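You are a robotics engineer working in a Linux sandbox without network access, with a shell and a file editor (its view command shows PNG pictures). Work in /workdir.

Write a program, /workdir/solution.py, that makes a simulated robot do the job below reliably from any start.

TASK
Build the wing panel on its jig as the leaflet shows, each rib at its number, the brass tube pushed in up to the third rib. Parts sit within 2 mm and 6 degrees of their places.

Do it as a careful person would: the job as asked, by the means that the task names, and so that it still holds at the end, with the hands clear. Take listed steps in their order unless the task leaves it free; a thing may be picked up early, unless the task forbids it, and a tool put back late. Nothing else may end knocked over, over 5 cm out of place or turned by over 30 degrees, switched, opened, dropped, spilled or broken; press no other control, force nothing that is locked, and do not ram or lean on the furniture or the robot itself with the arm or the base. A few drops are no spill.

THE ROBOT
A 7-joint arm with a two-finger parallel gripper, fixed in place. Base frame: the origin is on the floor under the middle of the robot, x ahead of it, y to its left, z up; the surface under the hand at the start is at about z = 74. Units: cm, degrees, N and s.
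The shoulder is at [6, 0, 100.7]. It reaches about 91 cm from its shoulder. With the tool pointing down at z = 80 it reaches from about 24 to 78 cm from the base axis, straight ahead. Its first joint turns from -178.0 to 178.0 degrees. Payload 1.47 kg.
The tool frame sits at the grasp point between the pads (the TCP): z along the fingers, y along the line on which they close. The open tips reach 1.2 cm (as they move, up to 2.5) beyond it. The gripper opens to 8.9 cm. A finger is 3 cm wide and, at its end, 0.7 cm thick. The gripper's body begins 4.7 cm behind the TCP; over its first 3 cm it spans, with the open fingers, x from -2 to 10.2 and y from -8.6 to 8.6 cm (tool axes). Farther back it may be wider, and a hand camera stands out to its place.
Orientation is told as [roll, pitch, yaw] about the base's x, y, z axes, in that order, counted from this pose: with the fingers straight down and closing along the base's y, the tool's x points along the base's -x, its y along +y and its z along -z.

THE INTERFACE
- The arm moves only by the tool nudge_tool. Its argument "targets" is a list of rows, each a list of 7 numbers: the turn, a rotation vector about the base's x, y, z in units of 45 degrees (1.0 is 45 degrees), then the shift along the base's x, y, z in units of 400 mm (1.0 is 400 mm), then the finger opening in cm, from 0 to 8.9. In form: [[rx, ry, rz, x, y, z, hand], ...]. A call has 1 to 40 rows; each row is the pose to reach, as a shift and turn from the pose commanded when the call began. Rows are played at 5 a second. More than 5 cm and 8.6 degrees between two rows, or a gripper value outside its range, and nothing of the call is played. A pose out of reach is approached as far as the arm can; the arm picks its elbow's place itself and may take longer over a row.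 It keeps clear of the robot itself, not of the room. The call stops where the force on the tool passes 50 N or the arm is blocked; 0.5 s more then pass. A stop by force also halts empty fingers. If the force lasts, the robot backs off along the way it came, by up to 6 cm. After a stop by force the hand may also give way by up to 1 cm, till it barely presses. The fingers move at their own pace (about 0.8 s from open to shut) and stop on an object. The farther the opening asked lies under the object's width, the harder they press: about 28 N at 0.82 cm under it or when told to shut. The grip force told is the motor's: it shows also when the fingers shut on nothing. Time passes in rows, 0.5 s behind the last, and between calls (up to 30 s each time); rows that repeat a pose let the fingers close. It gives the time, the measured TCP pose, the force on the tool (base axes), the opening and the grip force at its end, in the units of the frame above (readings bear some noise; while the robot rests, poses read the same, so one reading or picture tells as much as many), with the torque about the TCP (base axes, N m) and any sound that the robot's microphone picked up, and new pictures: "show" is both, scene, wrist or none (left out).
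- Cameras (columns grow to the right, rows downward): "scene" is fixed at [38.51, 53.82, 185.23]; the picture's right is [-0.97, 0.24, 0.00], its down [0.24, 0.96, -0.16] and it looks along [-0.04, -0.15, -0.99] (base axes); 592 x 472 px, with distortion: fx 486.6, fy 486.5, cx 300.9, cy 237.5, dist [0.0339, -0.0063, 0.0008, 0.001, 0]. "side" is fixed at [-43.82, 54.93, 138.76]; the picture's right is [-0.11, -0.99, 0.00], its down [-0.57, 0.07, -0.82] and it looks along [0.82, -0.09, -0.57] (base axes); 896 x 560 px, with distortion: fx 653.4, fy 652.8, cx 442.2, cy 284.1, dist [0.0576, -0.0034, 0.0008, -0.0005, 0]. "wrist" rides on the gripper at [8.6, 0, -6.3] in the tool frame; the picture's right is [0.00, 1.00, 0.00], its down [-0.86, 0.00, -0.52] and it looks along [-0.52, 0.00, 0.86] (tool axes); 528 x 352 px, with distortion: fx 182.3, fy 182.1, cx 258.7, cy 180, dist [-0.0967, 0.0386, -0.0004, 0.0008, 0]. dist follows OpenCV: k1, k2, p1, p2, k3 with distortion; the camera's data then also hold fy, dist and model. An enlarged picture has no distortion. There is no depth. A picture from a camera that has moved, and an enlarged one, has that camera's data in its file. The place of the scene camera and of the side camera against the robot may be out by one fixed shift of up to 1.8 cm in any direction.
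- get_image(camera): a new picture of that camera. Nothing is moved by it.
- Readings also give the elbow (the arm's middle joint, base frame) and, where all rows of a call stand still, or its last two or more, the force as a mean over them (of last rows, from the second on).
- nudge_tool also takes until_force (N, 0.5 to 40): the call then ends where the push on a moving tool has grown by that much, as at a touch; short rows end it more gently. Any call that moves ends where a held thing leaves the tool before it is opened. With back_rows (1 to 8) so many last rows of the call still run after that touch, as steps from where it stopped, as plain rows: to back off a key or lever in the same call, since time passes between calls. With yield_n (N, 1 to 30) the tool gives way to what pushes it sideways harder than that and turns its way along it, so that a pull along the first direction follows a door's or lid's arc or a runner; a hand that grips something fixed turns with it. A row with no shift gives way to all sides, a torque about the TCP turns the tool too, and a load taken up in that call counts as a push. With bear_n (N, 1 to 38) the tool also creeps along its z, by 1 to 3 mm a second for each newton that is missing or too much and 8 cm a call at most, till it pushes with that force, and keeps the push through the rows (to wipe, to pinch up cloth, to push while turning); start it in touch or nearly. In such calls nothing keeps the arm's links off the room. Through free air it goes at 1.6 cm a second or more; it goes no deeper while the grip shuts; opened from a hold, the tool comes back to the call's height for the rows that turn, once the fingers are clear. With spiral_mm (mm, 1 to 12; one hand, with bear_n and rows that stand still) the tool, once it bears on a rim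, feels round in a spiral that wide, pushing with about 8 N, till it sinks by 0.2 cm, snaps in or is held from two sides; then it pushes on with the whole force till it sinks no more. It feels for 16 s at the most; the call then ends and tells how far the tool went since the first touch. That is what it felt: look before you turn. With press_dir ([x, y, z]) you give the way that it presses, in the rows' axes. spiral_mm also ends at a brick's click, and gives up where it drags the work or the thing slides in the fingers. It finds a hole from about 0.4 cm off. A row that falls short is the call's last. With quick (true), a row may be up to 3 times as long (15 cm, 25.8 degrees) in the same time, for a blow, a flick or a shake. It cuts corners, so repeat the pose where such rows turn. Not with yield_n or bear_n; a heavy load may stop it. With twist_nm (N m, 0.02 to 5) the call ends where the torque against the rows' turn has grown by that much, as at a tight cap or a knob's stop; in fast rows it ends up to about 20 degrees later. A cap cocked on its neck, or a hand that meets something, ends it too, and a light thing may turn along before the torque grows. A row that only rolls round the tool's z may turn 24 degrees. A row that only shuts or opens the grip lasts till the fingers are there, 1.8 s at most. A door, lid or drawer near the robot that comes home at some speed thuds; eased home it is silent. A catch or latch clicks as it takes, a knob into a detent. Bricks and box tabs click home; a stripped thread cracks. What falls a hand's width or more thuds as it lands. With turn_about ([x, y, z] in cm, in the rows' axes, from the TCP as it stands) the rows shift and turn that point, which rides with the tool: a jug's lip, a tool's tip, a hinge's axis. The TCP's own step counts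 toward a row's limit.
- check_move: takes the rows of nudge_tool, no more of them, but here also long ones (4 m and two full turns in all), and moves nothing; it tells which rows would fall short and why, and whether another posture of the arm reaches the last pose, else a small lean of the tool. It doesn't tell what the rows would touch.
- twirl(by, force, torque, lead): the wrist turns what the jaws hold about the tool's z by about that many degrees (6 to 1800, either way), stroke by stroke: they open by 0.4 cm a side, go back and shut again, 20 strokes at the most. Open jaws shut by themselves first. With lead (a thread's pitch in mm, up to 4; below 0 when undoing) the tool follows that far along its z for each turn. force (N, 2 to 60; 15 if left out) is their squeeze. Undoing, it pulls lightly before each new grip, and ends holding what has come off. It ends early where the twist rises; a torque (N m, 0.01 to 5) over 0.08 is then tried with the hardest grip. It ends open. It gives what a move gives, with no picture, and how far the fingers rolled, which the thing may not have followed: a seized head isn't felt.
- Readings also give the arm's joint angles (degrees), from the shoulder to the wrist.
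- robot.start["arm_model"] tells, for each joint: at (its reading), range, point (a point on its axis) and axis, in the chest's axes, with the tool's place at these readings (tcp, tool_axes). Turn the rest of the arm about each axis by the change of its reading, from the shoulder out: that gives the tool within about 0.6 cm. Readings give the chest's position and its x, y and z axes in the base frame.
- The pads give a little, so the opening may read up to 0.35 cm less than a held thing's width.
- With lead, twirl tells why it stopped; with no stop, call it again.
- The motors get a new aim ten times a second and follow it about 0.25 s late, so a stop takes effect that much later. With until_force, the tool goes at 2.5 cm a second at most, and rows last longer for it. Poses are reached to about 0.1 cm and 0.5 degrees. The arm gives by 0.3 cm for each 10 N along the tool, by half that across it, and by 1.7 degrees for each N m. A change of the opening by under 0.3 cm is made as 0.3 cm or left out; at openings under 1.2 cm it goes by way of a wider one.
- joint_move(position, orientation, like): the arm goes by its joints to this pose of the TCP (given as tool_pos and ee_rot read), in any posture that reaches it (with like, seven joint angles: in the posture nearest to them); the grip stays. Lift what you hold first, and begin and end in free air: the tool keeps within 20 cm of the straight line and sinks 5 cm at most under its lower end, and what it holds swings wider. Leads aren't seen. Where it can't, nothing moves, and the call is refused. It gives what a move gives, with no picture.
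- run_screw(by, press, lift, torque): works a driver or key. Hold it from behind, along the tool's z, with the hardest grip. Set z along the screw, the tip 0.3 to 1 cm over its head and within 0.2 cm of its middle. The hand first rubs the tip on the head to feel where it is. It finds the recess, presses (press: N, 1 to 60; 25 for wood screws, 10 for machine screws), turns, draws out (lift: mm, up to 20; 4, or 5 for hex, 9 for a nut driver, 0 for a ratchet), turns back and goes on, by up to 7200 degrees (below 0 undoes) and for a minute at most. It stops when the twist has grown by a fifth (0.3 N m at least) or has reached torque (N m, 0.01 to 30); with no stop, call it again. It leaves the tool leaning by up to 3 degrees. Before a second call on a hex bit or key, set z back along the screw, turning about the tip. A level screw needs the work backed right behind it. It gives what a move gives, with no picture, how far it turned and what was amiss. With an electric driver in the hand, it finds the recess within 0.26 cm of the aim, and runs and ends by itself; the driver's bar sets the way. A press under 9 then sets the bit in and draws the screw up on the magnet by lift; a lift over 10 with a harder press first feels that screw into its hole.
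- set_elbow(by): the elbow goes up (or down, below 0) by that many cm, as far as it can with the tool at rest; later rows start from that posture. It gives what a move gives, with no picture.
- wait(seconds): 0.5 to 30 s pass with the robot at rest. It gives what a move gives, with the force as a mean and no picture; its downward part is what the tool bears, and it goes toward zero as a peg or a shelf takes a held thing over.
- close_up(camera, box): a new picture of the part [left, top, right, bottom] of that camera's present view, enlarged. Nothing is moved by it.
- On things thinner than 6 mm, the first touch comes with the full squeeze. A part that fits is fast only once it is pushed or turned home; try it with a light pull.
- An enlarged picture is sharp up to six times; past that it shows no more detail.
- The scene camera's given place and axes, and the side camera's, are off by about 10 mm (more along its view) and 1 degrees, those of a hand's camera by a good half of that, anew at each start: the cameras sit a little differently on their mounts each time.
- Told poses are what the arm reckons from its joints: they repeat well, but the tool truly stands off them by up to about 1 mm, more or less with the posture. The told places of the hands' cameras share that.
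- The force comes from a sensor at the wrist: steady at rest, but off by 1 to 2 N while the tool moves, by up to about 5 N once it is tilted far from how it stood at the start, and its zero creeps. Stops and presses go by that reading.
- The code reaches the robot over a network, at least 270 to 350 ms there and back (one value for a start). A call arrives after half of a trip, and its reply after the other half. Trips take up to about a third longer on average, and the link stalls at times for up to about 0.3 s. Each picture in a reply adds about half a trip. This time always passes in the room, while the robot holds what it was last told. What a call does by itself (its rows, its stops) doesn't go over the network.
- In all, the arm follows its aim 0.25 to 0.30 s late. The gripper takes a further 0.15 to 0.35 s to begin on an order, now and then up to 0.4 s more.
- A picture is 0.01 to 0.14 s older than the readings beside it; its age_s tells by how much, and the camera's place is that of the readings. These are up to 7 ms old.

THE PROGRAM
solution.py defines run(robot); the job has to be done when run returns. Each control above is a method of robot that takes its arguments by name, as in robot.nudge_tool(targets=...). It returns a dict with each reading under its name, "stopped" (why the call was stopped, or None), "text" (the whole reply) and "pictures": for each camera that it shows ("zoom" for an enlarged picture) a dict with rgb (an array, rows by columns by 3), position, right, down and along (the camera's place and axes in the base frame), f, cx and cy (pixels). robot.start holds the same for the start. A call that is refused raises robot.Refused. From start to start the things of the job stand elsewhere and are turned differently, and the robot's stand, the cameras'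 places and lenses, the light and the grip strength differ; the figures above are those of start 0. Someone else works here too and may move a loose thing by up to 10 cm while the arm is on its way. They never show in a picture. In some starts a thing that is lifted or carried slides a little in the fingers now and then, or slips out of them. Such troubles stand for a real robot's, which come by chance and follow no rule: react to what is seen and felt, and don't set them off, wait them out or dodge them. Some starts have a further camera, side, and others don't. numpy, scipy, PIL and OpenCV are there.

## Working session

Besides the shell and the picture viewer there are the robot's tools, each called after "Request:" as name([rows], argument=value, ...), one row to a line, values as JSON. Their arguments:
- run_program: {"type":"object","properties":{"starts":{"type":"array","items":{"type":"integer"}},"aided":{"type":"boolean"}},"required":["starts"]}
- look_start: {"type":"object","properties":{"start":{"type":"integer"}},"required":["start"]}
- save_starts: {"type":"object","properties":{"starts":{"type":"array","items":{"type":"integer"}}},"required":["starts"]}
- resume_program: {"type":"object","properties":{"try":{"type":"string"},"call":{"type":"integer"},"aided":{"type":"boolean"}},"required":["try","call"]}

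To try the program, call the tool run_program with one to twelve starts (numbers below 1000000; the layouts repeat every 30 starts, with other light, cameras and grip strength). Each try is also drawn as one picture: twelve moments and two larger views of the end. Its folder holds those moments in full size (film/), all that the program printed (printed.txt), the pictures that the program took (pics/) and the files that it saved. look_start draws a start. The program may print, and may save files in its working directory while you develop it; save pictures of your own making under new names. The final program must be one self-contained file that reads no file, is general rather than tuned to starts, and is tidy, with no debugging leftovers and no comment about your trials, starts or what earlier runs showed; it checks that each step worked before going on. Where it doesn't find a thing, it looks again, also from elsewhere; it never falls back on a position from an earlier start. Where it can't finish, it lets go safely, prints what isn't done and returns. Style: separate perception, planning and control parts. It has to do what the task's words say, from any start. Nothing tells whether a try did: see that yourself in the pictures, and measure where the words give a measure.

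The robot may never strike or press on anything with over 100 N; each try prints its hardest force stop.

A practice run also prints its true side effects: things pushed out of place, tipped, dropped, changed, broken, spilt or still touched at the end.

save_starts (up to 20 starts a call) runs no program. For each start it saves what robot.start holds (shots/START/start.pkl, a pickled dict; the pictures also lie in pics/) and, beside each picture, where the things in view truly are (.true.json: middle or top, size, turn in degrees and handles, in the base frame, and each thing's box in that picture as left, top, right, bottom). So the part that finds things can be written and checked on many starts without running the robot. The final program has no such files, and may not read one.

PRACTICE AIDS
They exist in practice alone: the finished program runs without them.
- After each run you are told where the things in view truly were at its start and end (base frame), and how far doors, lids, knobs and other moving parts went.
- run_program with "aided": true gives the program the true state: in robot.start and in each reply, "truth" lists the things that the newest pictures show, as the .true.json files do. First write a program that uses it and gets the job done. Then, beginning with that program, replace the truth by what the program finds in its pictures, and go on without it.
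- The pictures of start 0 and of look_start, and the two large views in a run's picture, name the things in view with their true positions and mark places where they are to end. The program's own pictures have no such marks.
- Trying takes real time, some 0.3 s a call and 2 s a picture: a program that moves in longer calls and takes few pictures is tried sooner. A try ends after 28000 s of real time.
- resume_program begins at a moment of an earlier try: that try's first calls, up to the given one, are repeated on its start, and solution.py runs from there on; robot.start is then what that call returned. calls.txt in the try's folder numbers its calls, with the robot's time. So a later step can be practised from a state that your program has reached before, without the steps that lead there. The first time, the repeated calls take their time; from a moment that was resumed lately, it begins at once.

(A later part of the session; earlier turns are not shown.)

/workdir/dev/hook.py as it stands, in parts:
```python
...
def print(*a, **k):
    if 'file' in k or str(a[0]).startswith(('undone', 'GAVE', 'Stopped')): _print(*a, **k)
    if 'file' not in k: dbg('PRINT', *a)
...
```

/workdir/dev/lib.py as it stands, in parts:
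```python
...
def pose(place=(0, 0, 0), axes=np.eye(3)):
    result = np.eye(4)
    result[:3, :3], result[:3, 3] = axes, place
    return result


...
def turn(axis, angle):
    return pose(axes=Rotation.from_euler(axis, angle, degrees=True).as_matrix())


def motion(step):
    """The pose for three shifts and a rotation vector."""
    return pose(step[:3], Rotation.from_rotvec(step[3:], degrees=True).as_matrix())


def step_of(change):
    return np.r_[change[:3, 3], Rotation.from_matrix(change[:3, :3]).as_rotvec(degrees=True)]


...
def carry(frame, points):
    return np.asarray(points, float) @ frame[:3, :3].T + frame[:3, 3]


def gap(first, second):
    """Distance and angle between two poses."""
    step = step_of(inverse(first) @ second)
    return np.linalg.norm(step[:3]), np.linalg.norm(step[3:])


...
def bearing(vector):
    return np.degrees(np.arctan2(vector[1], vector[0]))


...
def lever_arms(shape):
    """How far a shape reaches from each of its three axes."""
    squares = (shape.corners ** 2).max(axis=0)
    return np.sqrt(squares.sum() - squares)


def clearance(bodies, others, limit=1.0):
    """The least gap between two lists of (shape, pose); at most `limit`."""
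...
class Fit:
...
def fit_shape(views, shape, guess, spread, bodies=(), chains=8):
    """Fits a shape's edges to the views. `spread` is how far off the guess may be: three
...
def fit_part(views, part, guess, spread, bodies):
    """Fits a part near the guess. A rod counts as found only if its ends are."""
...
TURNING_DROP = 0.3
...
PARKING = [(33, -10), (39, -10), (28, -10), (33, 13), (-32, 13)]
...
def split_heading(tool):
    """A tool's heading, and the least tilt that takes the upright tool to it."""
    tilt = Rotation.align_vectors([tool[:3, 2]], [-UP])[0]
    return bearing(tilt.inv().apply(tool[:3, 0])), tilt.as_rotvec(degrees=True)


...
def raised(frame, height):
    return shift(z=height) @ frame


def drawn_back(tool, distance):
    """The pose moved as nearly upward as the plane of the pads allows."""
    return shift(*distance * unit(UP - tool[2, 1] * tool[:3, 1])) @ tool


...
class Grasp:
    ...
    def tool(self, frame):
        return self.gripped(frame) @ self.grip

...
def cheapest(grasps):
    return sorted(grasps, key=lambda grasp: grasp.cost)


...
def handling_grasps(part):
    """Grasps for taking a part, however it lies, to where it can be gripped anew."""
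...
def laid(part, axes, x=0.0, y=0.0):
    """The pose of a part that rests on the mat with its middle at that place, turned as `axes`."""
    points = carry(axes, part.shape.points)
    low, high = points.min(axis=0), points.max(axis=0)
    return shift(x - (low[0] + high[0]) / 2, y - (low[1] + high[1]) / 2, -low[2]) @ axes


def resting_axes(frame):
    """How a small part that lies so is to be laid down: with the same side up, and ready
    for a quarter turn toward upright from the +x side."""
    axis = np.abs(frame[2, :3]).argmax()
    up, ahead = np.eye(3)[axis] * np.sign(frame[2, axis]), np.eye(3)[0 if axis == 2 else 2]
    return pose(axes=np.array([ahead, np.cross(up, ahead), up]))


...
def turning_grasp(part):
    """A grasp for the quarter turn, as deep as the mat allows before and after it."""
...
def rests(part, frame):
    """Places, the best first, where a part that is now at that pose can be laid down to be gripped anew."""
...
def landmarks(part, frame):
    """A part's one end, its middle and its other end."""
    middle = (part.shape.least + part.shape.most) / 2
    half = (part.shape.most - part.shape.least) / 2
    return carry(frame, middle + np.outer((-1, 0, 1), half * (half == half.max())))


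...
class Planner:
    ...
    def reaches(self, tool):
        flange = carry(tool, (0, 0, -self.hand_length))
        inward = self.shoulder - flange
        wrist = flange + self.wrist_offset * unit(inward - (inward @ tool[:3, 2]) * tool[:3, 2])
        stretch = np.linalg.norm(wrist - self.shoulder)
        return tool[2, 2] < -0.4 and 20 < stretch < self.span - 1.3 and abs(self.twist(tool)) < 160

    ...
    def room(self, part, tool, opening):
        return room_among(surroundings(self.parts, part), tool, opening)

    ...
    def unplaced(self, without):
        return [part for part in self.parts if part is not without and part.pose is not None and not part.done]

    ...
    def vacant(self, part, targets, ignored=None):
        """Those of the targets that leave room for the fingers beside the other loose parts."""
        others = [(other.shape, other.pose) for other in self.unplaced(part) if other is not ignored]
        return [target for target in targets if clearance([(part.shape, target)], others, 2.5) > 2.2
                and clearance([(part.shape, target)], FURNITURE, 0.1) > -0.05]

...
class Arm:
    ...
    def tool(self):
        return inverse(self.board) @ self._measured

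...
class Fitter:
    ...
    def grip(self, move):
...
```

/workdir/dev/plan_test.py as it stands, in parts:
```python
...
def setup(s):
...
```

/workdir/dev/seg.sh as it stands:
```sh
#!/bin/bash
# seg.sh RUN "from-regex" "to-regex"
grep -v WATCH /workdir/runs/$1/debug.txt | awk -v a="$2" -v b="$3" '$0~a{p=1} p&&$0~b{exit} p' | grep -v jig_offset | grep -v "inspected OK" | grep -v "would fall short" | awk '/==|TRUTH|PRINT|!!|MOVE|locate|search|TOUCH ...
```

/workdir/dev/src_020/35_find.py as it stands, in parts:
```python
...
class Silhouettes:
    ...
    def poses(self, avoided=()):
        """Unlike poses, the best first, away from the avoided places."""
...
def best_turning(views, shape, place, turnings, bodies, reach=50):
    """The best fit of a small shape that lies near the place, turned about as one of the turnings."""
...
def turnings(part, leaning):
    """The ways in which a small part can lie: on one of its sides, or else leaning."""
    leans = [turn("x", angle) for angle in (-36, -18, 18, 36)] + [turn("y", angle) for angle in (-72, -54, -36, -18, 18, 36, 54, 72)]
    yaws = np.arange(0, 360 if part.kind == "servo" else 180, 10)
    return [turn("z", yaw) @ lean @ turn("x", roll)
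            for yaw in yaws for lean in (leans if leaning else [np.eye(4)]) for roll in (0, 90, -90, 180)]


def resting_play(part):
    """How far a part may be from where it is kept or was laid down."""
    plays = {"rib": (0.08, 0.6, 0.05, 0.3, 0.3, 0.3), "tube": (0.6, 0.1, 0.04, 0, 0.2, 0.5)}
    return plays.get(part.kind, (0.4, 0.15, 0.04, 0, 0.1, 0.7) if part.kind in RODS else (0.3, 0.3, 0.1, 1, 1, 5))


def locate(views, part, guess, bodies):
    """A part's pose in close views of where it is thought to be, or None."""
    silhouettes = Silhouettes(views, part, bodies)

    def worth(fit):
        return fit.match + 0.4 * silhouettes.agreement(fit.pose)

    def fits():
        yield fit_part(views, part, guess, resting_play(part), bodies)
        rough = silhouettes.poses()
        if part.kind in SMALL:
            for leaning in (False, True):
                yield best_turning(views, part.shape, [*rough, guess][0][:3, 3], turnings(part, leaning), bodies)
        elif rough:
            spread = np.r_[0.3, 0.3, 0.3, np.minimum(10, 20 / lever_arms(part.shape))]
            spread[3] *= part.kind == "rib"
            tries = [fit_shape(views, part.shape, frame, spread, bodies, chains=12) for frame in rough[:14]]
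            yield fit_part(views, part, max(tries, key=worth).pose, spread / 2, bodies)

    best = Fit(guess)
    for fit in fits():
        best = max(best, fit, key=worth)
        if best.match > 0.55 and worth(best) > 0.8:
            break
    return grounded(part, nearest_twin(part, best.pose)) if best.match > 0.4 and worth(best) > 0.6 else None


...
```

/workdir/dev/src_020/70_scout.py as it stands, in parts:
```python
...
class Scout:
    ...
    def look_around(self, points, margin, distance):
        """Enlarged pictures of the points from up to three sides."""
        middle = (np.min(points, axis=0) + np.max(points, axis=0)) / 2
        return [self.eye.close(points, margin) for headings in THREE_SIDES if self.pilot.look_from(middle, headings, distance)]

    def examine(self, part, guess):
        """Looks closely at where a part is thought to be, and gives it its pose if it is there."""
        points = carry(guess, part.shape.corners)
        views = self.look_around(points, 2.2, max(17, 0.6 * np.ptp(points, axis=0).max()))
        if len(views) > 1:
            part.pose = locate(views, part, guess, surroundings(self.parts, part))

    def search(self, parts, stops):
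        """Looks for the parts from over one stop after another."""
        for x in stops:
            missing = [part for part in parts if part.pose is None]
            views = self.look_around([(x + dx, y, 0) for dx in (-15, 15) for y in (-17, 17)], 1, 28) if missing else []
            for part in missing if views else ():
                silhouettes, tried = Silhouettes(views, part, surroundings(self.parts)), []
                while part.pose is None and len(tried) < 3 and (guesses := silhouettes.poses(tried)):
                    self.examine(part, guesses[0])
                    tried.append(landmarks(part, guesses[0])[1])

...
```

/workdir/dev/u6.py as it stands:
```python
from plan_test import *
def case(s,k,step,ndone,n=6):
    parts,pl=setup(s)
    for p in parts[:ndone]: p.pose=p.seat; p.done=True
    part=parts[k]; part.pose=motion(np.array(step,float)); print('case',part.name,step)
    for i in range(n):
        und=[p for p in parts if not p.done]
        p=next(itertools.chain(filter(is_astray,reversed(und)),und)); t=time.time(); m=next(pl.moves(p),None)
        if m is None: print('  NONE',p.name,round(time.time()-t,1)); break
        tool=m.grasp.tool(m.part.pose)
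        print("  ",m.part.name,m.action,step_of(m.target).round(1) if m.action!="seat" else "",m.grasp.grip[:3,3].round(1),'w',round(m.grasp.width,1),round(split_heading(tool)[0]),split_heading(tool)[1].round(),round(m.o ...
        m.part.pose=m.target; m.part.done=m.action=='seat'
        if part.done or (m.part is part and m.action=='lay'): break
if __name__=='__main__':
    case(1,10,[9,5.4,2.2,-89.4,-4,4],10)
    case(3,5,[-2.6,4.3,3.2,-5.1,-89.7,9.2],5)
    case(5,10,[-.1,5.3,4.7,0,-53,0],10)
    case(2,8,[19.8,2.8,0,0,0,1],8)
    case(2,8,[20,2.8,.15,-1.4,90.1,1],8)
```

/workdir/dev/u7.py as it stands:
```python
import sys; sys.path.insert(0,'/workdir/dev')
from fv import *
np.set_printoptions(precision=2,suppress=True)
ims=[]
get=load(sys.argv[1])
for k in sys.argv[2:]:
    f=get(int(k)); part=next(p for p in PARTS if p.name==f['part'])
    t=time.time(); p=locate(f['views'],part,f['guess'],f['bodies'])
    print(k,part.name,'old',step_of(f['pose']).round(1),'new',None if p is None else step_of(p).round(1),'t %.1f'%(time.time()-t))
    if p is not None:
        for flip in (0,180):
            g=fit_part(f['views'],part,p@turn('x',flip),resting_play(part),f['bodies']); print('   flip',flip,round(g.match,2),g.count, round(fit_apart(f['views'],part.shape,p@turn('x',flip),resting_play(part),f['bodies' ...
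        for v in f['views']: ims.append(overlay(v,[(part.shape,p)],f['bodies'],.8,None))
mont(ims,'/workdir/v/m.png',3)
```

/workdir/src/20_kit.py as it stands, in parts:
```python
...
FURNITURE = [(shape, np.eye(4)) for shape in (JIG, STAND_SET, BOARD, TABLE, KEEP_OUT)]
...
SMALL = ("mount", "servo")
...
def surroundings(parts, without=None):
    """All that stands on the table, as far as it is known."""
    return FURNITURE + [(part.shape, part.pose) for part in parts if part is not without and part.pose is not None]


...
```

View /workdir/v/m.png

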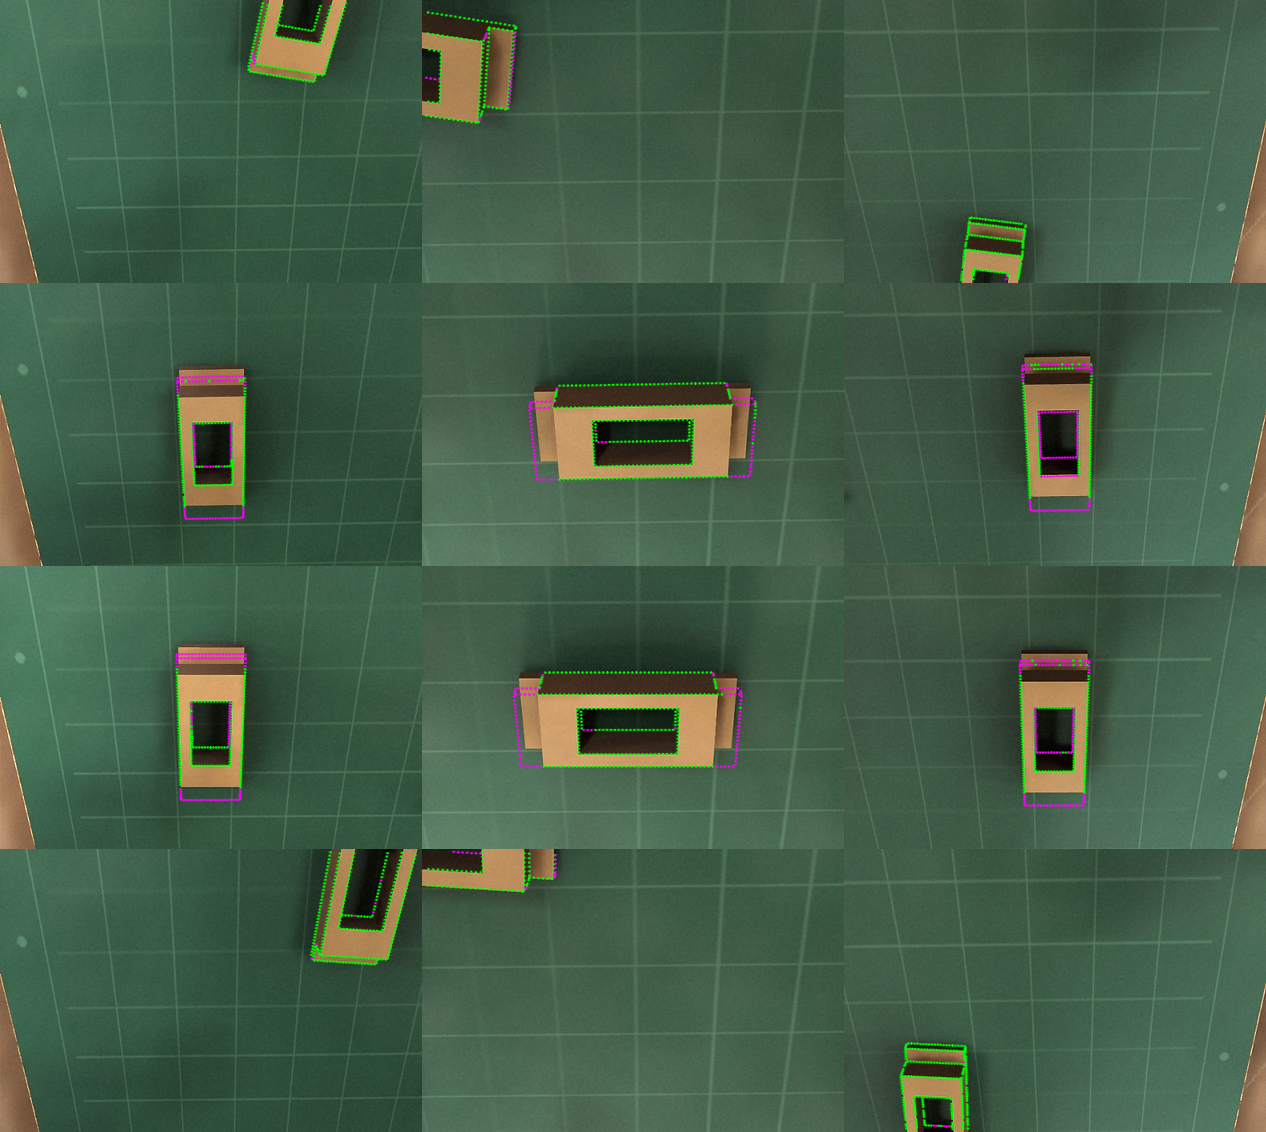

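```bash
cd /workdir && python3 - <<'E'
p='src/35_find.py'; s=open(p).read()
old=s[s.index('    def fits():\n        yield fit_part'):s.index('    best = Fit(guess)\n    for fit in fits()')]
new='''    def fits():
        near = fit_part(views, part, guess, resting_play(part), bodies)
        if part.kind in SMALL:          # these look much the same upside down, so all turnings are tried
            place = [*silhouettes.poses(), guess][0][:3, 3]
            for leaning in (False, True):
                yield max(near, best_turning(views, part.shape, place, turnings(part, leaning), bodies), key=worth)
            return
        yield near
        spread = np.r_[0.3, 0.3, 0.3, np.minimum(10, 20 / lever_arms(part.shape))]
        spread[3] *= part.kind == "rib"
        if tries := [fit_shape(views, part.shape, frame, spread, bodies, chains=12) for frame in silhouettes.poses()[:14]]:
            yield fit_part(views, part, max(tries, key=worth).pose, spread / 2, bodies)

'''
open(p,'w').write(s.replace(old,new))
p='src/70_scout.py'; s=open(p).read()
old=s[s.index('    def examine(self'):s.index('    def search(self')]
new='''    def examine(self, part, guess):
        """Looks closely at where a part is thought to be, and gives it its pose if it is there.
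        If it lies off the pictures' middle, it is looked at once more."""
        for _ in range(2):
            points = carry(guess, part.shape.corners)
            views = self.look_around(points, 2.2, max(17, 0.6 * np.ptp(points, axis=0).max()))
            part.pose = locate(views, part, guess, surroundings(self.parts, part)) if len(views) > 1 else None
            if part.pose is None or np.linalg.norm((landmarks(part, part.pose) - landmarks(part, guess))[1]) < 2.5:
                break
            guess = part.pose

'''
open(p,'w').write(s.replace(old,new))
E
./build.sh; python3 dev/u7.py 023_start60 295 318 | grep -v flip; python3 dev/u7.py 023_start61 12 13 | grep -v flip; cat > dev/u8.py <<'E'
from u6 import *
parts,pl=setup(0)
for p in parts[:9]: p.pose=p.seat; p.done=True
part=parts[9]; part.pose=laid(part,turn('z',-35)@resting_axes(turn('x',180)),33,-10); print(step_of(part.pose))
g=turning_grasp(part); t=g.tool(part.pose); print(g.width, split_heading(t), pl.reaches(t), pl.reaches(raised(t,6)), pl.room(part,t,g.span), pl.room(part,t,g.span+.9))
axes=resting_axes(part.pose); yaw=turn("z", bearing(part.pose[:3, :3] @ axes[0, :3])); print(gap(pose(axes=part.pose[:3, :3]), yaw @ axes))
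for x,y in PARKING:
    s=raised(laid(part, yaw @ turn("y", -90) @ axes, x, y),TURNING_DROP); t=s@g.grip; print(x,y,len(pl.vacant(part,[s])),split_heading(t),pl.reaches(t),pl.reaches(raised(t,6)),pl.room(part,t,g.width+.5))
E
python3 dev/u8.py; W=190 dev/seg.sh 023_start60 "== servo mount step 9 " "zzz" | grep -v "TOUCH" | head -40
```

```text
295 servo mount old [ 33.4 -10.    0.6  -0.1  -0.2   0.4] new [  33.4  -10.     0.6 -180.    -0.5   -0.1] t 6.4
318 servo mount old [ 33.  -10.    0.5  -0.2   0.1  -0.4] new [ 33.  -10.    0.5 180.   -0.5   0. ] t 6.3
12 servo mount old [16.2 -7.   0.6  3.  -0.2  0.1] new [16.2 -7.   0.5 -0.7 -0.1 -0.1] t 6.4
[ 33.    -10.      0.55  171.669 -54.127   0.   ]
2.0 (np.float64(145.0), array([35.562, 50.787,  0.   ])) True True 0.1399999999999999 0.1540841468835763
(np.float64(0.0), np.float64(0.0))
33 -10 1 (np.float64(145.0), array([-16.06 , -22.936,   0.   ])) True True 0.1547157932143155
39 -10 1 (np.float64(145.0), array([-16.06 , -22.936,   0.   ])) True True 0.1547157932143155
28 -10 1 (np.float64(145.0), array([-16.06 , -22.936,   0.   ])) True True 0.1547157932143155
33 13 1 (np.float64(145.0), array([-16.06 , -22.936,   0.   ])) False False -1.6399602571593201
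-32 13 1 (np.float64(145.0), array([-16.06 , -22.936,   0.   ])) False False 0.1547157932143155
[1448] == servo mount step 9 clock 2786.2 joints [-40. 39. 61. 120. -47. 49. -85.]
[1455] fit#341 locate servo mount guess [33. -10. 0.5 0.2 -0.1 -0.1] -> [33.1 -10. 0.5 -0.2 -0.1 0.1] t 2.3
[1455] TRUTH examined servo mount [-0.14 -0.01 0.07] tilt 180 yaw 135.0 ft [75.5, 76.6] at [32.9 -10. 0.6]
[1482] == servo mount step 10 clock 2845.8 joints [61. 12. -24. 146. -24. -24. 19.]
[1486] MOVE servo mount seat from [33.1 -10. 0.5 -0.2 -0.1 0.1] grip [0. 0. 2.7] hd 0 tilt [-0. -0. 0.] op 3.3
[1488] TRUTH sighted servo mount [-0.14 -0. 0.05] tilt 180 yaw 135.0 ft [75.5, 76.6] at [32.9 -10. 0.6]
[1497] PRINT servo mount: the fingers missed it
[1497] == servo mount step 11 clock 2875.6 joints [-31. 26. 50. 120. -28. 46. 81.]
[1505] fit#363 locate servo mount guess [33.1 -10. 0.5 -0.4 0.2 0.1] -> [28.9 -5.7 0.6 -179.8 7. 0.5] t 4.8
[1505] TRUTH examined servo mount [-0.11 -0.02 -0.04] tilt 180 yaw 131.0 ft [75.5, 76.6] at [28.8 -5.6 0.6]
[1510] MOVE servo mount lay to [33. -10. 0.6 171.7 -54.1 0.] from [28.9 -5.7 0.6 -179.8 7. 0.5] grip [0.8 0. -2.5] hd -4 tilt [0. -0. 0.] op 3.3
[1512] TRUTH sighted servo mount [-0.08 -0.03 -0.02] tilt 180 yaw 131.0 ft [75.5, 76.6] at [28.8 -5.6 0.6]
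[1520] TRUTH gripped servo mount [-0.15 0.01 -0.12] tilt 180 yaw 131.0 ft [75.5, 76.7] at [28.7 -5.7 0.7]
[1536] fit#366 locate servo mount guess [33. -10. 0.6 -171.5 53.8 0.1] -> [33. -9.9 0.6 171.6 -53.8 -0.1] t 1.8
[1536] TRUTH examined servo mount [-0.12 0.09 -0.02] tilt 180 yaw 100.0 ft [75.5, 76.6] at [32.8 -9.9 0.6]
[1536] == servo mount step 12 clock 2953.9 joints [-35. 23. 54. 120. -24. 49. 79.]
[1541] MOVE servo mount lay to [33. -10. 0.6 151.8 -96.7 0.] from [33. -9.9 0.6 171.6 -53.8 -0.1] grip [0.8 0. -2.5] hd -35 tilt [-0. 0. 0.] op 3.3
[1543] TRUTH sighted servo mount [-0.12 0.09 -0.] tilt 180 yaw 100.0 ft [75.5, 76.6] at [32.8 -9.9 0.6]
[1551] TRUTH gripped servo mount [-0.1 0.02 -0.1] tilt 180 yaw 100.0 ft [75.5, 76.7] at [32.9 -9.9 0.7]
[1567] fit#369 locate servo mount guess [33. -10. 0.6 -151.7 96.7 -0.4] -> [33.1 -10. 0.5 151.7 -96.7 0.] t 2.6
[1567] TRUTH examined servo mount [-0.08 0.05 -0.05] tilt 180 yaw 70.0 ft [75.5, 76.6] at [33. -9.9 0.6]
[1567] == servo mount step 13 clock 3012.1 joints [-33. 22. 53. 120. -24. 49. 78.]
[1573] MOVE servo mount lay to [39. -10. 0.6 171.7 -54.1 0.] from [33.1 -10. 0.5 151.7 -96.7 0.] grip [-0.8 0. -2.5] hd -65 tilt [-0. 0. 0.] op 3.3
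[1575] TRUTH sighted servo mount [-0.06 0.05 -0.03] tilt 180 yaw 70.0 ft [75.5, 76.6] at [33. -9.9 0.6]
[1583] TRUTH gripped servo mount [-0.06 0.03 -0.13] tilt 180 yaw 70.0 ft [75.5, 76.7] at [33. -9.9 0.7]
[1599] fit#372 locate servo mount guess [39. -10. 0.8 171.6 -54.2 0.2] -> [39.1 -10. 0.6 171.6 -54.1 -0.] t 1.6
[1599] TRUTH examined servo mount [-0.09 0.09 -0.02] tilt 180 yaw 100.0 ft [75.5, 76.6] at [39. -10. 0.6]
[1599] PRINT GAVE UP servo mount
[1600] PRINT undone: ['servo mount', 'servo', 'rear stringer', 'front stringer']Traceback (most recent call last):
  File "/workdir/dev/u7.py", line 8, in <module>
    t=time.time(); p=locate(f['views'],part,f['guess'],f['bodies'])
                                            ~^^^^^^^^^
KeyError: 'guess'
```

```bash
cd /workdir && W=200 dev/seg.sh 023_start66 "== servo mount step 1 " "zzz" | grep -v "TOUCH\|TRUTH \(sighted\|gripped\)" | head -60
```

```text
[722] == servo mount step 1 clock 1372.6 joints [24. 32. 13. 86. 2. 74. 36.]
[749] == servo mount step 2 clock 1413.9 joints [-12. 9. 58. 158. 11. -30. -15.]
[750] MOVE servo mount seat from [22.9 -11.3 0.6 -0.5 0.2 -60.3] grip [-0. -0. 2.5] hd 120 tilt [-0. 0. 0.] op 3.3
[761] PRINT servo mount: the fingers missed it
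[761] == servo mount step 3 clock 1439.8 joints [-62. 39. 89. 140. -53. 52. -10.]
[768] fit#183 locate servo mount guess [22.9 -11.2 0.6 0.8 0. -60.3] -> None t 10.5
[768] TRUTH examined (lost) servo mount [31.78 -12.65 -3.03] tilt 0 yaw 74.0 ft [75.5, 76.6] at [31.8 -7.2 0.5]
[776] fit#184 search servo mount
[783] fit#185 locate servo mount guess [31.7 -7.3 0.6 2.3 -6. -60.3] -> [31.7 -7.3 0.6 0.3 -0.7 -60.8] t 2.5
[783] TRUTH examined servo mount [-0.05 0.06 -0.04] tilt 0 yaw 74.0 ft [75.5, 76.6] at [31.8 -7.2 0.5]
[785] MOVE servo mount seat from [31.7 -7.3 0.6 0.3 -0.7 -60.8] grip [0. 0. 2.5] hd -61 tilt [-0. -1. 0.] op 3.3
[797] FORCED drop servo mount row 2 at [27.5 -5.6 7.4 -0.5 -0.7 -52.6]
[799] PRINT servo mount: it slipped out of the fingers
[799] == servo mount step 4 clock 1531.2 joints [54. 10. -26. 127. 5. 45. 115.]
[806] fit#187 locate servo mount guess [23.3 -4. 0.6 -0.5 -0.7 -44.6] -> None t 13.9
[806] TRUTH examined (lost) servo mount [28.73 -10.17 -2.53] tilt 90 yaw 83.0 ft [75.5, 77.5] at [28.7 -4.8 1.]
[813] fit#188 search servo mount
[820] fit#189 locate servo mount guess [28.5 -4.8 1.1 -76.7 33.8 -45.7] -> [28.7 -4.8 1. -83.2 40.9 -40.9] t 2.5
[820] TRUTH examined servo mount [-0.03 0. 0.03] tilt 90 yaw 83.0 ft [75.5, 77.5] at [28.7 -4.8 1.]
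[847] == servo mount step 5 clock 1644.6 joints [-24. 15. 75. 157. 29. -30. -32.]
[849] MOVE servo mount lay to [32.8 -9.9 1. -25.1 113.4 -113.4] from [28.7 -4.8 1. -83.2 40.9 -40.9] grip [0. -2. 0.] hd -52 tilt [-0. 0. 0.] op 2.4
[876] fit#210 locate servo mount guess [32.9 -9.9 1. 88.7 19.4 19.8] -> [32.8 -10. 1. 88.3 19.5 19.6] t 2.6
[876] TRUTH examined servo mount [0.07 0.01 -0.07] tilt 90 yaw -20.0 ft [75.5, 77.5] at [32.8 -9.9 1.]
[876] == servo mount step 6 clock 1714.8 joints [17. 6. -1. 131. 0. 43. 60.]
[878] MOVE servo mount lay to [32.8 -9.8 1. 82.4 42.9 42.9] from [32.8 -10. 1. 88.3 19.5 19.6] grip [-0. 2. 0.] hd 25 tilt [-0. -0. 0.] op 2.4
[903] fit#212 locate servo mount guess [32.8 -9.8 1. 82.4 43. 43.] -> [32.8 -9.7 1. 82.2 43. 43.] t 1.8
[903] TRUTH examined servo mount [0.08 0.04 -0.05] tilt 90 yaw 10.0 ft [75.5, 77.5] at [32.8 -9.6 1.]
[903] == servo mount step 7 clock 1765.9 joints [15. 6. 0. 131. -0. 43. 61.]
[905] MOVE servo mount lay to [38.8 -9.8 1. 82.4 42.9 42.9] from [32.8 -9.7 1. 82.2 43. 43.] grip [-0. 2. 0.] hd 55 tilt [-0. -0. 0.] op 2.4
[930] fit#214 locate servo mount guess [38.8 -9.8 1. 82.3 43.1 42.6] -> [38.8 -9.8 1. 82.2 42.9 42.8] t 8.3
[930] TRUTH examined servo mount [0.12 0.03 -0.05] tilt 90 yaw 10.0 ft [75.5, 77.5] at [38.9 -9.6 1.]
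[930] == servo mount step 8 clock 1816.3 joints [12. 12. -3. 124. 1. 44. 53.]
[932] MOVE servo mount lay to [38.8 -9.9 1. 88.4 19.6 19.6] from [38.8 -9.8 1. 82.2 42.9 42.8] grip [-0. 2. 0.] hd 55 tilt [-0. -0. 0.] op 2.4
[957] fit#216 locate servo mount guess [38.9 -9.9 1. 88.9 19.6 19.2] -> [38.9 -9.8 1. 88.5 19.2 19.4] t 2.5
[957] TRUTH examined servo mount [0.08 0.07 -0.1] tilt 90 yaw -20.0 ft [75.5, 77.5] at [38.9 -9.7 1.]
[957] == servo mount step 9 clock 1875.1 joints [11. 12. -2. 124. 0. 45. 54.]
[959] MOVE servo mount lay to [27.8 -9.8 1. 82.4 42.9 42.9] from [38.9 -9.8 1. 88.5 19.2 19.4] grip [0. 2. 0.] hd 25 tilt [-0. -0. 0.] op 2.4
[984] fit#218 locate servo mount guess [27.9 -9.8 1. 82.3 42.9 42.6] -> [27.9 -9.7 1. 82.3 42.6 42.8] t 2.6
[984] TRUTH examined servo mount [-0. 0.06 0.02] tilt 90 yaw 10.0 ft [75.5, 77.5] at [27.9 -9.7 1.]
[984] == servo mount step 10 clock 1926.7 joints [14. 3. 7. 136. -1. 42. 67.]
[986] MOVE servo mount lay to [27.8 -9.9 1. 88.4 19.6 19.6] from [27.9 -9.7 1. 82.3 42.6 42.8] grip [0. 2. 0.] hd 55 tilt [-0. -0. 0.] op 2.4
[1009] fit#220 locate servo mount guess [27.8 -9.9 0.9 88.5 19.6 19.1] -> [27.8 -9.9 1. 88.4 19.3 19.4] t 2.5
[1009] TRUTH examined servo mount [0.03 0.06 -0.1] tilt 90 yaw -20.0 ft [75.5, 77.5] at [27.8 -9.8 1.]
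[1009] == servo mount step 11 clock 1976.7 joints [13. 2. 8. 136. -1. 41. 66.]
[1011] MOVE servo mount lay to [32.8 -9.8 1. 82.4 42.9 42.9] from [27.8 -9.9 1. 88.4 19.3 19.4] grip [0. 2. 0.] hd 25 tilt [-0. -0. 0.] op 2.4
[1036] fit#222 locate servo mount guess [32.8 -9.7 1. 82.3 43.1 43.1] -> [32.8 -9.7 0.9 81.9 42.9 43.2] t 2.8
[1036] TRUTH examined servo mount [0.05 0.09 -0.05] tilt 90 yaw 10.0 ft [75.5, 77.5] at [32.8 -9.6 1.]
[1036] == servo mount step 12 clock 2027.4 joints [11. 6. 4. 131. -1. 43. 61.]
[1038] MOVE servo mount lay to [32.8 -9.9 1. 88.4 19.6 19.6] from [32.8 -9.7 0.9 81.9 42.9 43.2] grip [-0. 2. 0.] hd 55 tilt [-0. -0. 0.] op 2.4
[1063] fit#224 locate servo mount guess [32.8 -9.8 0.9 88.7 19.7 19.6] -> [32.9 -9.9 1. 88.3 19.7 19.7] t 2.3
[1063] TRUTH examined servo mount [0.09 0.02 -0.04] tilt 90 yaw -20.0 ft [75.5, 77.5] at [32.9 -9.8 1.]
[1063] == servo mount step 13 clock 2080.5 joints [11. 6. 5. 131. -1. 43. 61.]
[1065] MOVE servo mount lay to [38.8 -9.8 1. 82.4 42.9 42.9] from [32.9 -9.9 1. 88.3 19.7 19.7] grip [-0. 2. 0.] hd 25 tilt [-0. -0. 0.] op 2.4
[1088] fit#226 locate servo mount guess [38.8 -9.7 1. 82.4 43.2 42.3] -> [38.8 -9.7 1. 82.3 42.7 42.9] t 2.7
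[1088] TRUTH examined servo mount [0.1 0.04 0.] tilt 90 yaw 10.0 ft [75.5, 77.5] at [38.9 -9.6 1.]
[1088] PRINT GAVE UP servo mount
[1089] PRINT undone: ['servo mount', 'servo', 'rear stringer', 'front stringer']
```

```bash
cd /workdir && W=200 dev/seg.sh 023_start63 "== rib W1 step 1 " "zzz" | grep -v "TOUCH\|TRUTH \(sighted\|gripped\|exam\)" | head -50; for r in 60 61 62 64 66 68 69; do echo "--$r"; grep -E "FORCED|locate rib|MOVE rib W. (lay|shove)|PRINT" runs/023_start$r/debug.txt | grep -A1 "FORCED drop rib" | grep -v "^--" | head -0; grep -cE "FORCED drop rib" runs/023_start$r/debug.txt; done
```

```text
[174] == rib W1 step 1 clock 382.5 joints [4. 50. 60. 80. -38. 88. 21.]
[175] MOVE rib W1 seat from [30.7 2. 0.6 -0.2 0. 0.] grip [-0. 2.7 2.8] hd 90 tilt [-0. 0. 0.] op 1.6
[186] FORCED drop rib W1 row 8 at [10. 2.6 7.4 -0.2 -0. -0.]
[188] PRINT rib W1: it slipped out of the fingers
[188] == rib W1 step 2 clock 409.7 joints [-4. 41. 66. 106. -43. 62. 34.]
[194] fit#38 locate rib W1 guess [4.9 2.7 0. 0.2 0.1 -0.1] -> [10.3 2.7 3.5 -7.3 -90. 5.2] t 9.8
[206] == rib W1 step 3 clock 452.2 joints [6. 50. 57. 79. -36. 88. 20.]
[207] MOVE rib W1 lay to [36.7 -8.8 4.4 58.7 -83.7 83.7] from [10.3 2.7 3.5 -7.3 -90. 5.2] grip [2.5 -0.9 1.2] hd 89 tilt [12. -1. 0.] op 3.7
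[233] fit#47 locate rib W1 guess [36.7 -8.8 3.5 58.4 -83.8 83.8] -> [36.9 -8.8 2.4 62.9 -77.3 75.8] t 10.0
[233] == rib W1 step 4 clock 506.4 joints [-59. 15. 74. 130. -20. 48. 74.]
[245] == rib W1 step 5 clock 535.3 joints [5. 51. 60. 79. -39. 89. 21.]
[246] MOVE rib W1 lay to [24.1 -11.2 2.4 -73.9 -61.6 -61.6] from [36.9 -8.8 2.4 62.9 -77.3 75.8] grip [2.2 -0.4 1.2] hd -1 tilt [-0. 0. 0.] op 3.7
[273] fit#56 locate rib W1 guess [24.1 -11.2 1.4 -74.1 -61.9 -61.7] -> [24. -11.3 0.1 -69. -69. -69.4] t 8.5
[273] == rib W1 step 6 clock 599.3 joints [-52. 6. 71. 136. -8. 42. 70.]
[274] MOVE rib W1 lay to [24.1 -11.2 2.8 -74.6 -60.3 -60.3] from [24. -11.3 0.1 -69. -69. -69.4] grip [2.8 -0.5 1.2] hd 180 tilt [0. -12. 0.] op 3.7
[301] fit#59 locate rib W1 guess [24.2 -11.1 1.8 -74.3 -60.2 -60.3] -> [24. -11.2 0.2 -69.5 -68.9 -69.6] t 7.5
[301] PRINT rib W1: it has not moved
[301] == rib W1 step 7 clock 670.6 joints [-20. 2. 40. 136. -2. 42. 66.]
[303] MOVE rib W1 lay to [24.1 -11.2 2.8 -74.6 -60.3 -60.3] from [24. -11.2 0.2 -69.5 -68.9 -69.6] grip [2.8 -0.5 1.2] hd 0 tilt [0. -12. 0.] op 3.7
[332] fit#61 locate rib W1 guess [24.2 -11.2 1.8 -74.4 -60.2 -60.4] -> [24. -11.3 0.1 -69.7 -68.1 -70.3] t 9.6
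[332] PRINT rib W1: it has not moved
[332] == rib W1 step 8 clock 743.5 joints [-11. 2. 31. 137. -1. 42. 66.]
[335] MOVE rib W1 lay to [31.9 -8.8 1.1 74.5 -60.5 60.5] from [24. -11.3 0.1 -69.7 -68.1 -70.3] grip [2.8 0.5 1.2] hd 179 tilt [1. 12. 0.] op 3.7
[366] fit#63 locate rib W1 guess [31.9 -8.9 0.3 74.4 -60.8 60.8] -> [31.7 -8.9 0.2 70. -68.9 70.2] t 10.2
[366] == rib W1 step 9 clock 830.4 joints [-5. 2. 25. 136. -1. 42. 66.]
[371] MOVE rib W1 lay to [24.1 -11.2 2.8 -74.6 -60.3 -60.3] from [31.7 -8.9 0.2 70. -68.9 70.2] grip [2.8 0.7 1.2] hd 1 tilt [-0. 12. 0.] op 3.7
[400] fit#66 locate rib W1 guess [24.2 -11.2 1.7 -74.9 -60.2 -60.1] -> [24. -11.3 0.2 -69.5 -69. -69.5] t 9.7
[400] == rib W1 step 10 clock 908.5 joints [-0. 2. 20. 137. -0. 41. 65.]
[403] MOVE rib W1 lay to [31.9 -8.8 1.1 74.5 -60.5 60.5] from [24. -11.3 0.2 -69.5 -69. -69.5] grip [2.8 0.5 1.2] hd 180 tilt [0. 12. 0.] op 3.7
[434] fit#68 locate rib W1 guess [31.9 -8.7 0.2 74.6 -60.9 61.1] -> [31.8 -8.8 0.2 70.2 -69.1 70.1] t 9.8
[434] == rib W1 step 11 clock 996.0 joints [3. 2. 17. 136. -1. 42. 65.]
[439] MOVE rib W1 lay to [24.1 -11.2 2.8 -74.6 -60.2 -60.2] from [31.8 -8.8 0.2 70.2 -69.1 70.1] grip [2.8 0.7 1.2] hd 1 tilt [0. 12. 0.] op 3.7
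[468] fit#71 locate rib W1 guess [24.2 -11.2 1.8 -74.9 -60.3 -59.9] -> [24. -11.4 0.2 -69.6 -68.9 -69.6] t 9.1
[468] == rib W1 step 12 clock 1074.7 joints [4. 2. 15. 137. -1. 42. 65.]
[471] MOVE rib W1 lay to [31.9 -8.8 1.1 74.5 -60.5 60.5] from [24. -11.4 0.2 -69.6 -68.9 -69.6] grip [2.8 0.5 1.2] hd 180 tilt [0. 12. 0.] op 3.7
[501] fit#73 locate rib W1 guess [31.9 -8.8 0.4 74.5 -60.5 60.3] -> [31.8 -8.8 0.2 70.1 -68.9 70.2] t 10.2
[501] == rib W1 step 13 clock 1159.6 joints [2. 1. 18. 136. -1. 42. 65.]
[506] MOVE rib W1 lay to [24.1 -11.2 2.8 -74.6 -60.3 -60.3] from [31.8 -8.8 0.2 70.1 -68.9 70.2] grip [2.8 0.7 1.2] hd 1 tilt [-0. 12. 0.] op 3.7
[522] !! heard: thud
[522] !! stopped in row 12: the held thing left the tool; the commanded pose is now the measured one
[522] PRINT rib W1: it slipped out of the fingers
[522] PRINT GAVE UP rib W1
[523] PRINT undone: ['rib W1', 'rib W2', 'rib W3', 'rib W4']
--60
5
--61
2
--62
2
--64
6
--66
4
--68
4
--69
3
```

```bash
cd /workdir && cat > dev/u8.py <<'E'
from u6 import *
parts,pl=setup(3)
for p in parts[:1]: p.pose=p.seat; p.done=True
part=parts[1]; part.pose=motion(np.array([24,-11.3,.15,-69.28,-69.28,-69.28])); print(part.pose.round(2))
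R=rests(part,part.pose); V=pl.vacant(part,R); print([step_of(v).round(1) for v in V])
gs=cheapest(handling_grasps(part)); print(len(gs))
for g in gs[:12]:
    t=drawn_back(g.tool(part.pose),.2*g.shallow); print(g.grip[:3,3].round(1),round(g.width,2),round(g.cost,2),round(split_heading(t)[0]),split_heading(t)[1].round(),pl.reaches(t),round(pl.room(part,t,g.span),2),[ (pl.reaches(drawn_back(v@g.grip,.2)),round(pl.room(part,drawn_back(v@g.grip,.2),g.width+.5),2)) for v in V])
E
python3 dev/u8.py | sed 's/np.//g; s/float64//g'
```

```text
[[  0.     1.    -0.    24.  ]
 [ -0.     0.     1.   -11.3 ]
 [  1.    -0.     0.     0.15]
 [  0.     0.     0.     1.  ]]
[]
138
[ 2.5 -0.   1.2] 2.39 5.4 -180 [0. 0. 0.] True 0.3 []
[ 2.5 -0.   1.2] 2.39 5.4 0 [0. 0. 0.] True 0.3 []
[ 2.5 -1.2  1.2] 2.38 5.65 -180 [0. 0. 0.] True 0.3 []
[ 2.5 -1.2  1.2] 2.38 5.65 0 [0. 0. 0.] True 0.3 []
[2.5 1.2 1.2] 2.39 5.65 -180 [0. 0. 0.] True 0.3 []
[2.5 1.2 1.2] 2.39 5.65 0 [0. 0. 0.] True 0.3 []
[ 2.8 -0.5  1.2] 2.38 5.84 -180 [  0. -12.   0.] True 0.3 []
[ 2.8 -0.5  1.2] 2.38 5.84 0 [  0. -12.   0.] True 0.3 []
[2.8 0.5 1.2] 2.38 5.87 -180 [ 0. 12.  0.] True 0.3 []
[2.8 0.5 1.2] 2.38 5.87 0 [ 0. 12.  0.] True 0.3 []
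[ 2.5 -2.4  1.2] 2.37 5.9 -180 [0. 0. 0.] True 0.3 []
[ 2.5 -2.4  1.2] 2.37 5.9 0 [0. 0. 0.] True 0.3 []
```

```bash
cd /workdir && cat >> dev/u8.py <<'E'
for r in R:
    if abs(r[0,3]-30.7)<3: print(step_of(r).round(1),[(o.name,round(c,2)) for o in pl.unplaced(part) if (c:=clearance([(part.shape,r)],[(o.shape,o.pose)],2.5))<2.4],clearance([(part.shape,r)],FURNITURE,.1))
print([step_of(p.pose).round(1) for p in parts[9:11]])
E
python3 dev/u8.py | sed 's/np.//g; s/float64//g' | tail -4; grep -m2 -A1 "^\[[0-9]*\] board" runs/023_start63/debug.txt | cut -c1-900 | sed -E 's/ +/ /g'
```

```text
[30.7  2.   0.6  0.   0.   0. ] [('servo mount', (1.37))] -8.881784197001252e-16
[ 32.7   3.3   1.3   0.  -90.    0. ] [('servo mount', (0.15))] 2.220446049250313e-16
[28.7  3.3  1.3  0.  90.   0. ] [('servo mount', (2.02))] 1.3877787807814457e-16
[array([33.2, 13.7,  0.5,  0. ,  0. , 91. ]), array([ 40. , -10.3,   1.4,   0. ,   0. , -25. ])]
[53] board [ 33.15 41.74 75.43 0. 0. -45.11] mount [-0.43 0. 0.48 -0.42 -0.18 0.12] shoulder [ 10.4 -48.68 25.27]
[53] lower spar: [ -0. -12.]; rib W1: [30.7 2. ]; rib W2: [-30.7 1.9]; rib W3: [-41.1 1.9]; rib W4: [41.1 2.1]; rib W5: [-25.5 1.9]; rib W6: [35.9 2.1]; rib W7: [-35.9 1.9]; rib W8: [25.5 2. ]; servo mount: [ 33.2 13.8 0.5 0.5 -0.3 -89. ]; servo: [ 40. -10.2 1.4 0.1 0.1 -25.2]; rear stringer: [ 0. -5.9]; front stringer: [ 0. -9.]; upper spar: [ -0. -15.1]; joiner tube: [-32. -11.1];
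```

```bash
cd /workdir && W=200 dev/seg.sh 023_start68 "== rib W8 step 1 " "zzz" | grep -v "TOUCH\|TRUTH \(sighted\|gripped\)\|==" | head -40; echo; W=200 dev/seg.sh 023_start62 "FORCED drop rib W5" "zzz" | grep -v "TOUCH\|TRUTH \(sighted\|gripped\|exam\)\|==" | head -50
```

```text
[736] MOVE rib W8 seat from [25.5 2. 0.6 -0.1 0. 0.1] grip [-0. 2.7 2.8] hd 90 tilt [-0. 0. 0.] op 1.6
[748] FORCED drop rib W8 row 2 at [20.6 2.6 7.1 -0. 0. -0.]
[750] PRINT rib W8: it slipped out of the fingers
[756] fit#189 locate rib W8 guess [15.8 3.3 0. 0.2 -0.3 0.] -> [21.6 2.7 0.1 0.6 -56.7 1.8] t 5.9
[756] TRUTH examined rib W8 [0.07 0.06 0.03] tilt 56 yaw -43.0 ft [75.5, 77.1] at [20.6 4.1 0.8]
[786] MOVE rib W8 lay to [27.5 3.3 1.3 0. -90. 0.] from [21.6 2.7 0.1 0.6 -56.7 1.8] grip [2.9 -5. 0.8] hd -81 tilt [-26. 31. 0.] op 0.8
[798] PRINT rib W8: the fingers missed it
[806] fit#209 locate rib W8 guess [21.5 2.7 0.2 0.7 -56.7 1.8] -> [21.6 2.7 0.1 1. -56.7 1.9] t 1.5
[806] TRUTH examined rib W8 [0.06 0.06 0.02] tilt 56 yaw -43.0 ft [75.5, 77.1] at [20.6 4.1 0.8]
[808] MOVE rib W8 lay to [27.5 3.3 1.3 0. -90. 0.] from [21.6 2.7 0.1 1. -56.7 1.9] grip [2.9 -5. 0.8] hd 99 tilt [-26. 30. 0.] op 0.8
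[821] PRINT rib W8: the fingers missed it
[828] fit#211 locate rib W8 guess [21.6 2.7 0.1 1.1 -56.7 2.] -> [21.6 2.7 0.1 1.2 -56.7 2.] t 1.5
[828] TRUTH examined rib W8 [0.06 0.07 0.01] tilt 57 yaw -43.0 ft [75.5, 77.1] at [20.6 4.1 0.8]
[831] MOVE rib W8 lay to [27.5 3.3 1.3 0. -90. 0.] from [21.6 2.7 0.1 1.2 -56.7 2.] grip [2.9 -5. 0.8] hd 100 tilt [-27. 30. 0.] op 0.8
[844] PRINT rib W8: the fingers missed it
[851] fit#213 locate rib W8 guess [21.5 2.7 0.1 1.2 -56.7 2.] -> [21.6 2.7 0.1 1.2 -56.8 2.] t 1.4
[851] TRUTH examined rib W8 [0.08 0.07 0.01] tilt 57 yaw -43.0 ft [75.5, 77.1] at [20.6 4.1 0.8]
[858] fit#214 locate servo mount guess [32.6 -11.2 0.6 0.1 -0.5 -16.9] -> [32.6 -11.2 0.5 -0.1 -0.1 -16.9] t 1.6
[858] TRUTH examined servo mount [-0.03 -0.01 0.04] tilt 0 yaw -62.0 ft [75.5, 76.6] at [32.6 -11.2 0.5]
[865] fit#215 locate servo guess [46.2 -11.3 -0.1 0.3 -0.2 -67.8] -> [46.2 -11.3 -0.1 0.4 -0.2 -67.8] t 26.2
[865] TRUTH examined servo [-0.03 0.05 0.06] tilt 0 yaw -113.0 ft [74.0, 76.8] at [46.2 -11.3 -0.1]
[865] PRINT rib W8: no way was found to take hold of it
[872] fit#216 locate rib W8 guess [21.6 2.7 0.1 1.2 -56.8 2.] -> [21.6 2.7 0.1 1.2 -56.8 2.] t 1.9
[872] TRUTH examined rib W8 [0.07 0.05 0.02] tilt 57 yaw -43.0 ft [75.5, 77.1] at [20.6 4.1 0.8]
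[872] PRINT rib W8: no way was found to take hold of it
[879] fit#217 locate rib W8 guess [21.6 2.7 0.1 1.2 -56.8 2.] -> [21.6 2.7 0.1 1.3 -56.8 2.] t 1.6
[879] TRUTH examined rib W8 [0.07 0.07 0.02] tilt 57 yaw -43.0 ft [75.5, 77.1] at [20.6 4.1 0.8]
[879] PRINT rib W8: no way was found to take hold of it
[886] fit#218 locate rib W8 guess [21.6 2.7 0.1 1.3 -56.8 2.] -> [21.6 2.7 0.1 1.3 -56.9 1.9] t 1.5
[886] TRUTH examined rib W8 [0.05 0.05 -0.] tilt 57 yaw -43.0 ft [75.5, 77.1] at [20.6 4.1 0.8]
[893] fit#219 locate servo mount guess [32.6 -11.2 0.5 -0.1 -0.1 -16.9] -> [32.6 -11.2 0.5 -0.4 -0.1 -16.9] t 1.4
[893] TRUTH examined servo mount [-0.03 0.02 0.03] tilt 0 yaw -62.0 ft [75.5, 76.6] at [32.6 -11.2 0.5]
[900] fit#220 locate servo guess [46.2 -11.3 -0.1 0.4 -0.2 -67.8] -> [46.2 -11.3 -0.1 0.4 -0.2 -67.9] t 27.5
[900] TRUTH examined servo [-0.03 0.04 0.08] tilt 0 yaw -113.0 ft [74.0, 76.8] at [46.2 -11.3 -0.1]
[901] MOVE rib W8 lay to [27.5 3.3 1.3 0. -90. 0.] from [21.6 2.7 0.1 1.3 -56.9 1.9] grip [2.9 0.2 1.2] hd 85 tilt [24. 32. 0.] op 1.6
[915] PRINT rib W8: the fingers missed it
[922] fit#223 locate rib W8 guess [21.6 2.8 0.2 1.3 -56.9 2.] -> [21.9 2.6 0.1 1.6 -90.3 1.5] t 8.3
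[922] TRUTH examined rib W8 [0. 0.07 0.03] tilt 90 yaw -25.0 ft [75.5, 75.8] at [20.6 4. 0.1]
[922] PRINT rib W8: no way was found to take hold of it
[929] fit#224 locate rib W8 guess [21.9 2.6 0.1 1.6 -90.3 1.5] -> [21.9 2.6 0.2 1.6 -90.3 1.4] t 1.6

[428] FORCED drop rib W5 row 6 at [-11.6 2.6 7.2 -0.3 0. -0.]
[430] PRINT rib W5: it slipped out of the fingers
[436] fit#93 locate rib W5 guess [-7. 2.9 0. -0.1 0.1 -0.1] -> [-13.2 3.1 3.4 -5.6 -89. 10.6] t 6.0
[464] MOVE rib W5 lay to [35. -8.8 5.5 49.5 -93.7 93.7] from [-13.2 3.1 3.4 -5.6 -89. 10.6] grip [2.4 -5.2 0.8] hd 93 tilt [24. 2. 0.] op 2.5
[479] PRINT rib W5: the fingers missed it
[485] fit#111 locate rib W5 guess [-13.2 3.2 3.4 -5.6 -89. 10.5] -> [-12.8 3.6 3.4 -1.1 -89.1 14.3] t 8.8
[514] MOVE rib W1 lay to [41.1 2. 0.6 0. 0. 0.] from [-15.8 3.3 2.6 -0.1 1. -0.2] grip [0. 2.3 3.3] hd 90 tilt [15. 1. 0.] op 0.9
[528] !! out of reach, approached as far as the arm can: row 19 (row 19: joint 7 at its end ; short by 0.6 cm and 0.0 degrees)
[528] PRINT rib W5: the arm does not reach there
[529] !! out of reach, approached as far as the arm can: row 2 (row 2: joint 7 at its end ; short by 2.2 cm and 0.0 degrees)
[529] PRINT Stopped the arm does not reach there
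[529] PRINT undone: ['rib W1', 'rib W5', 'rib W6', 'rib W7']
```

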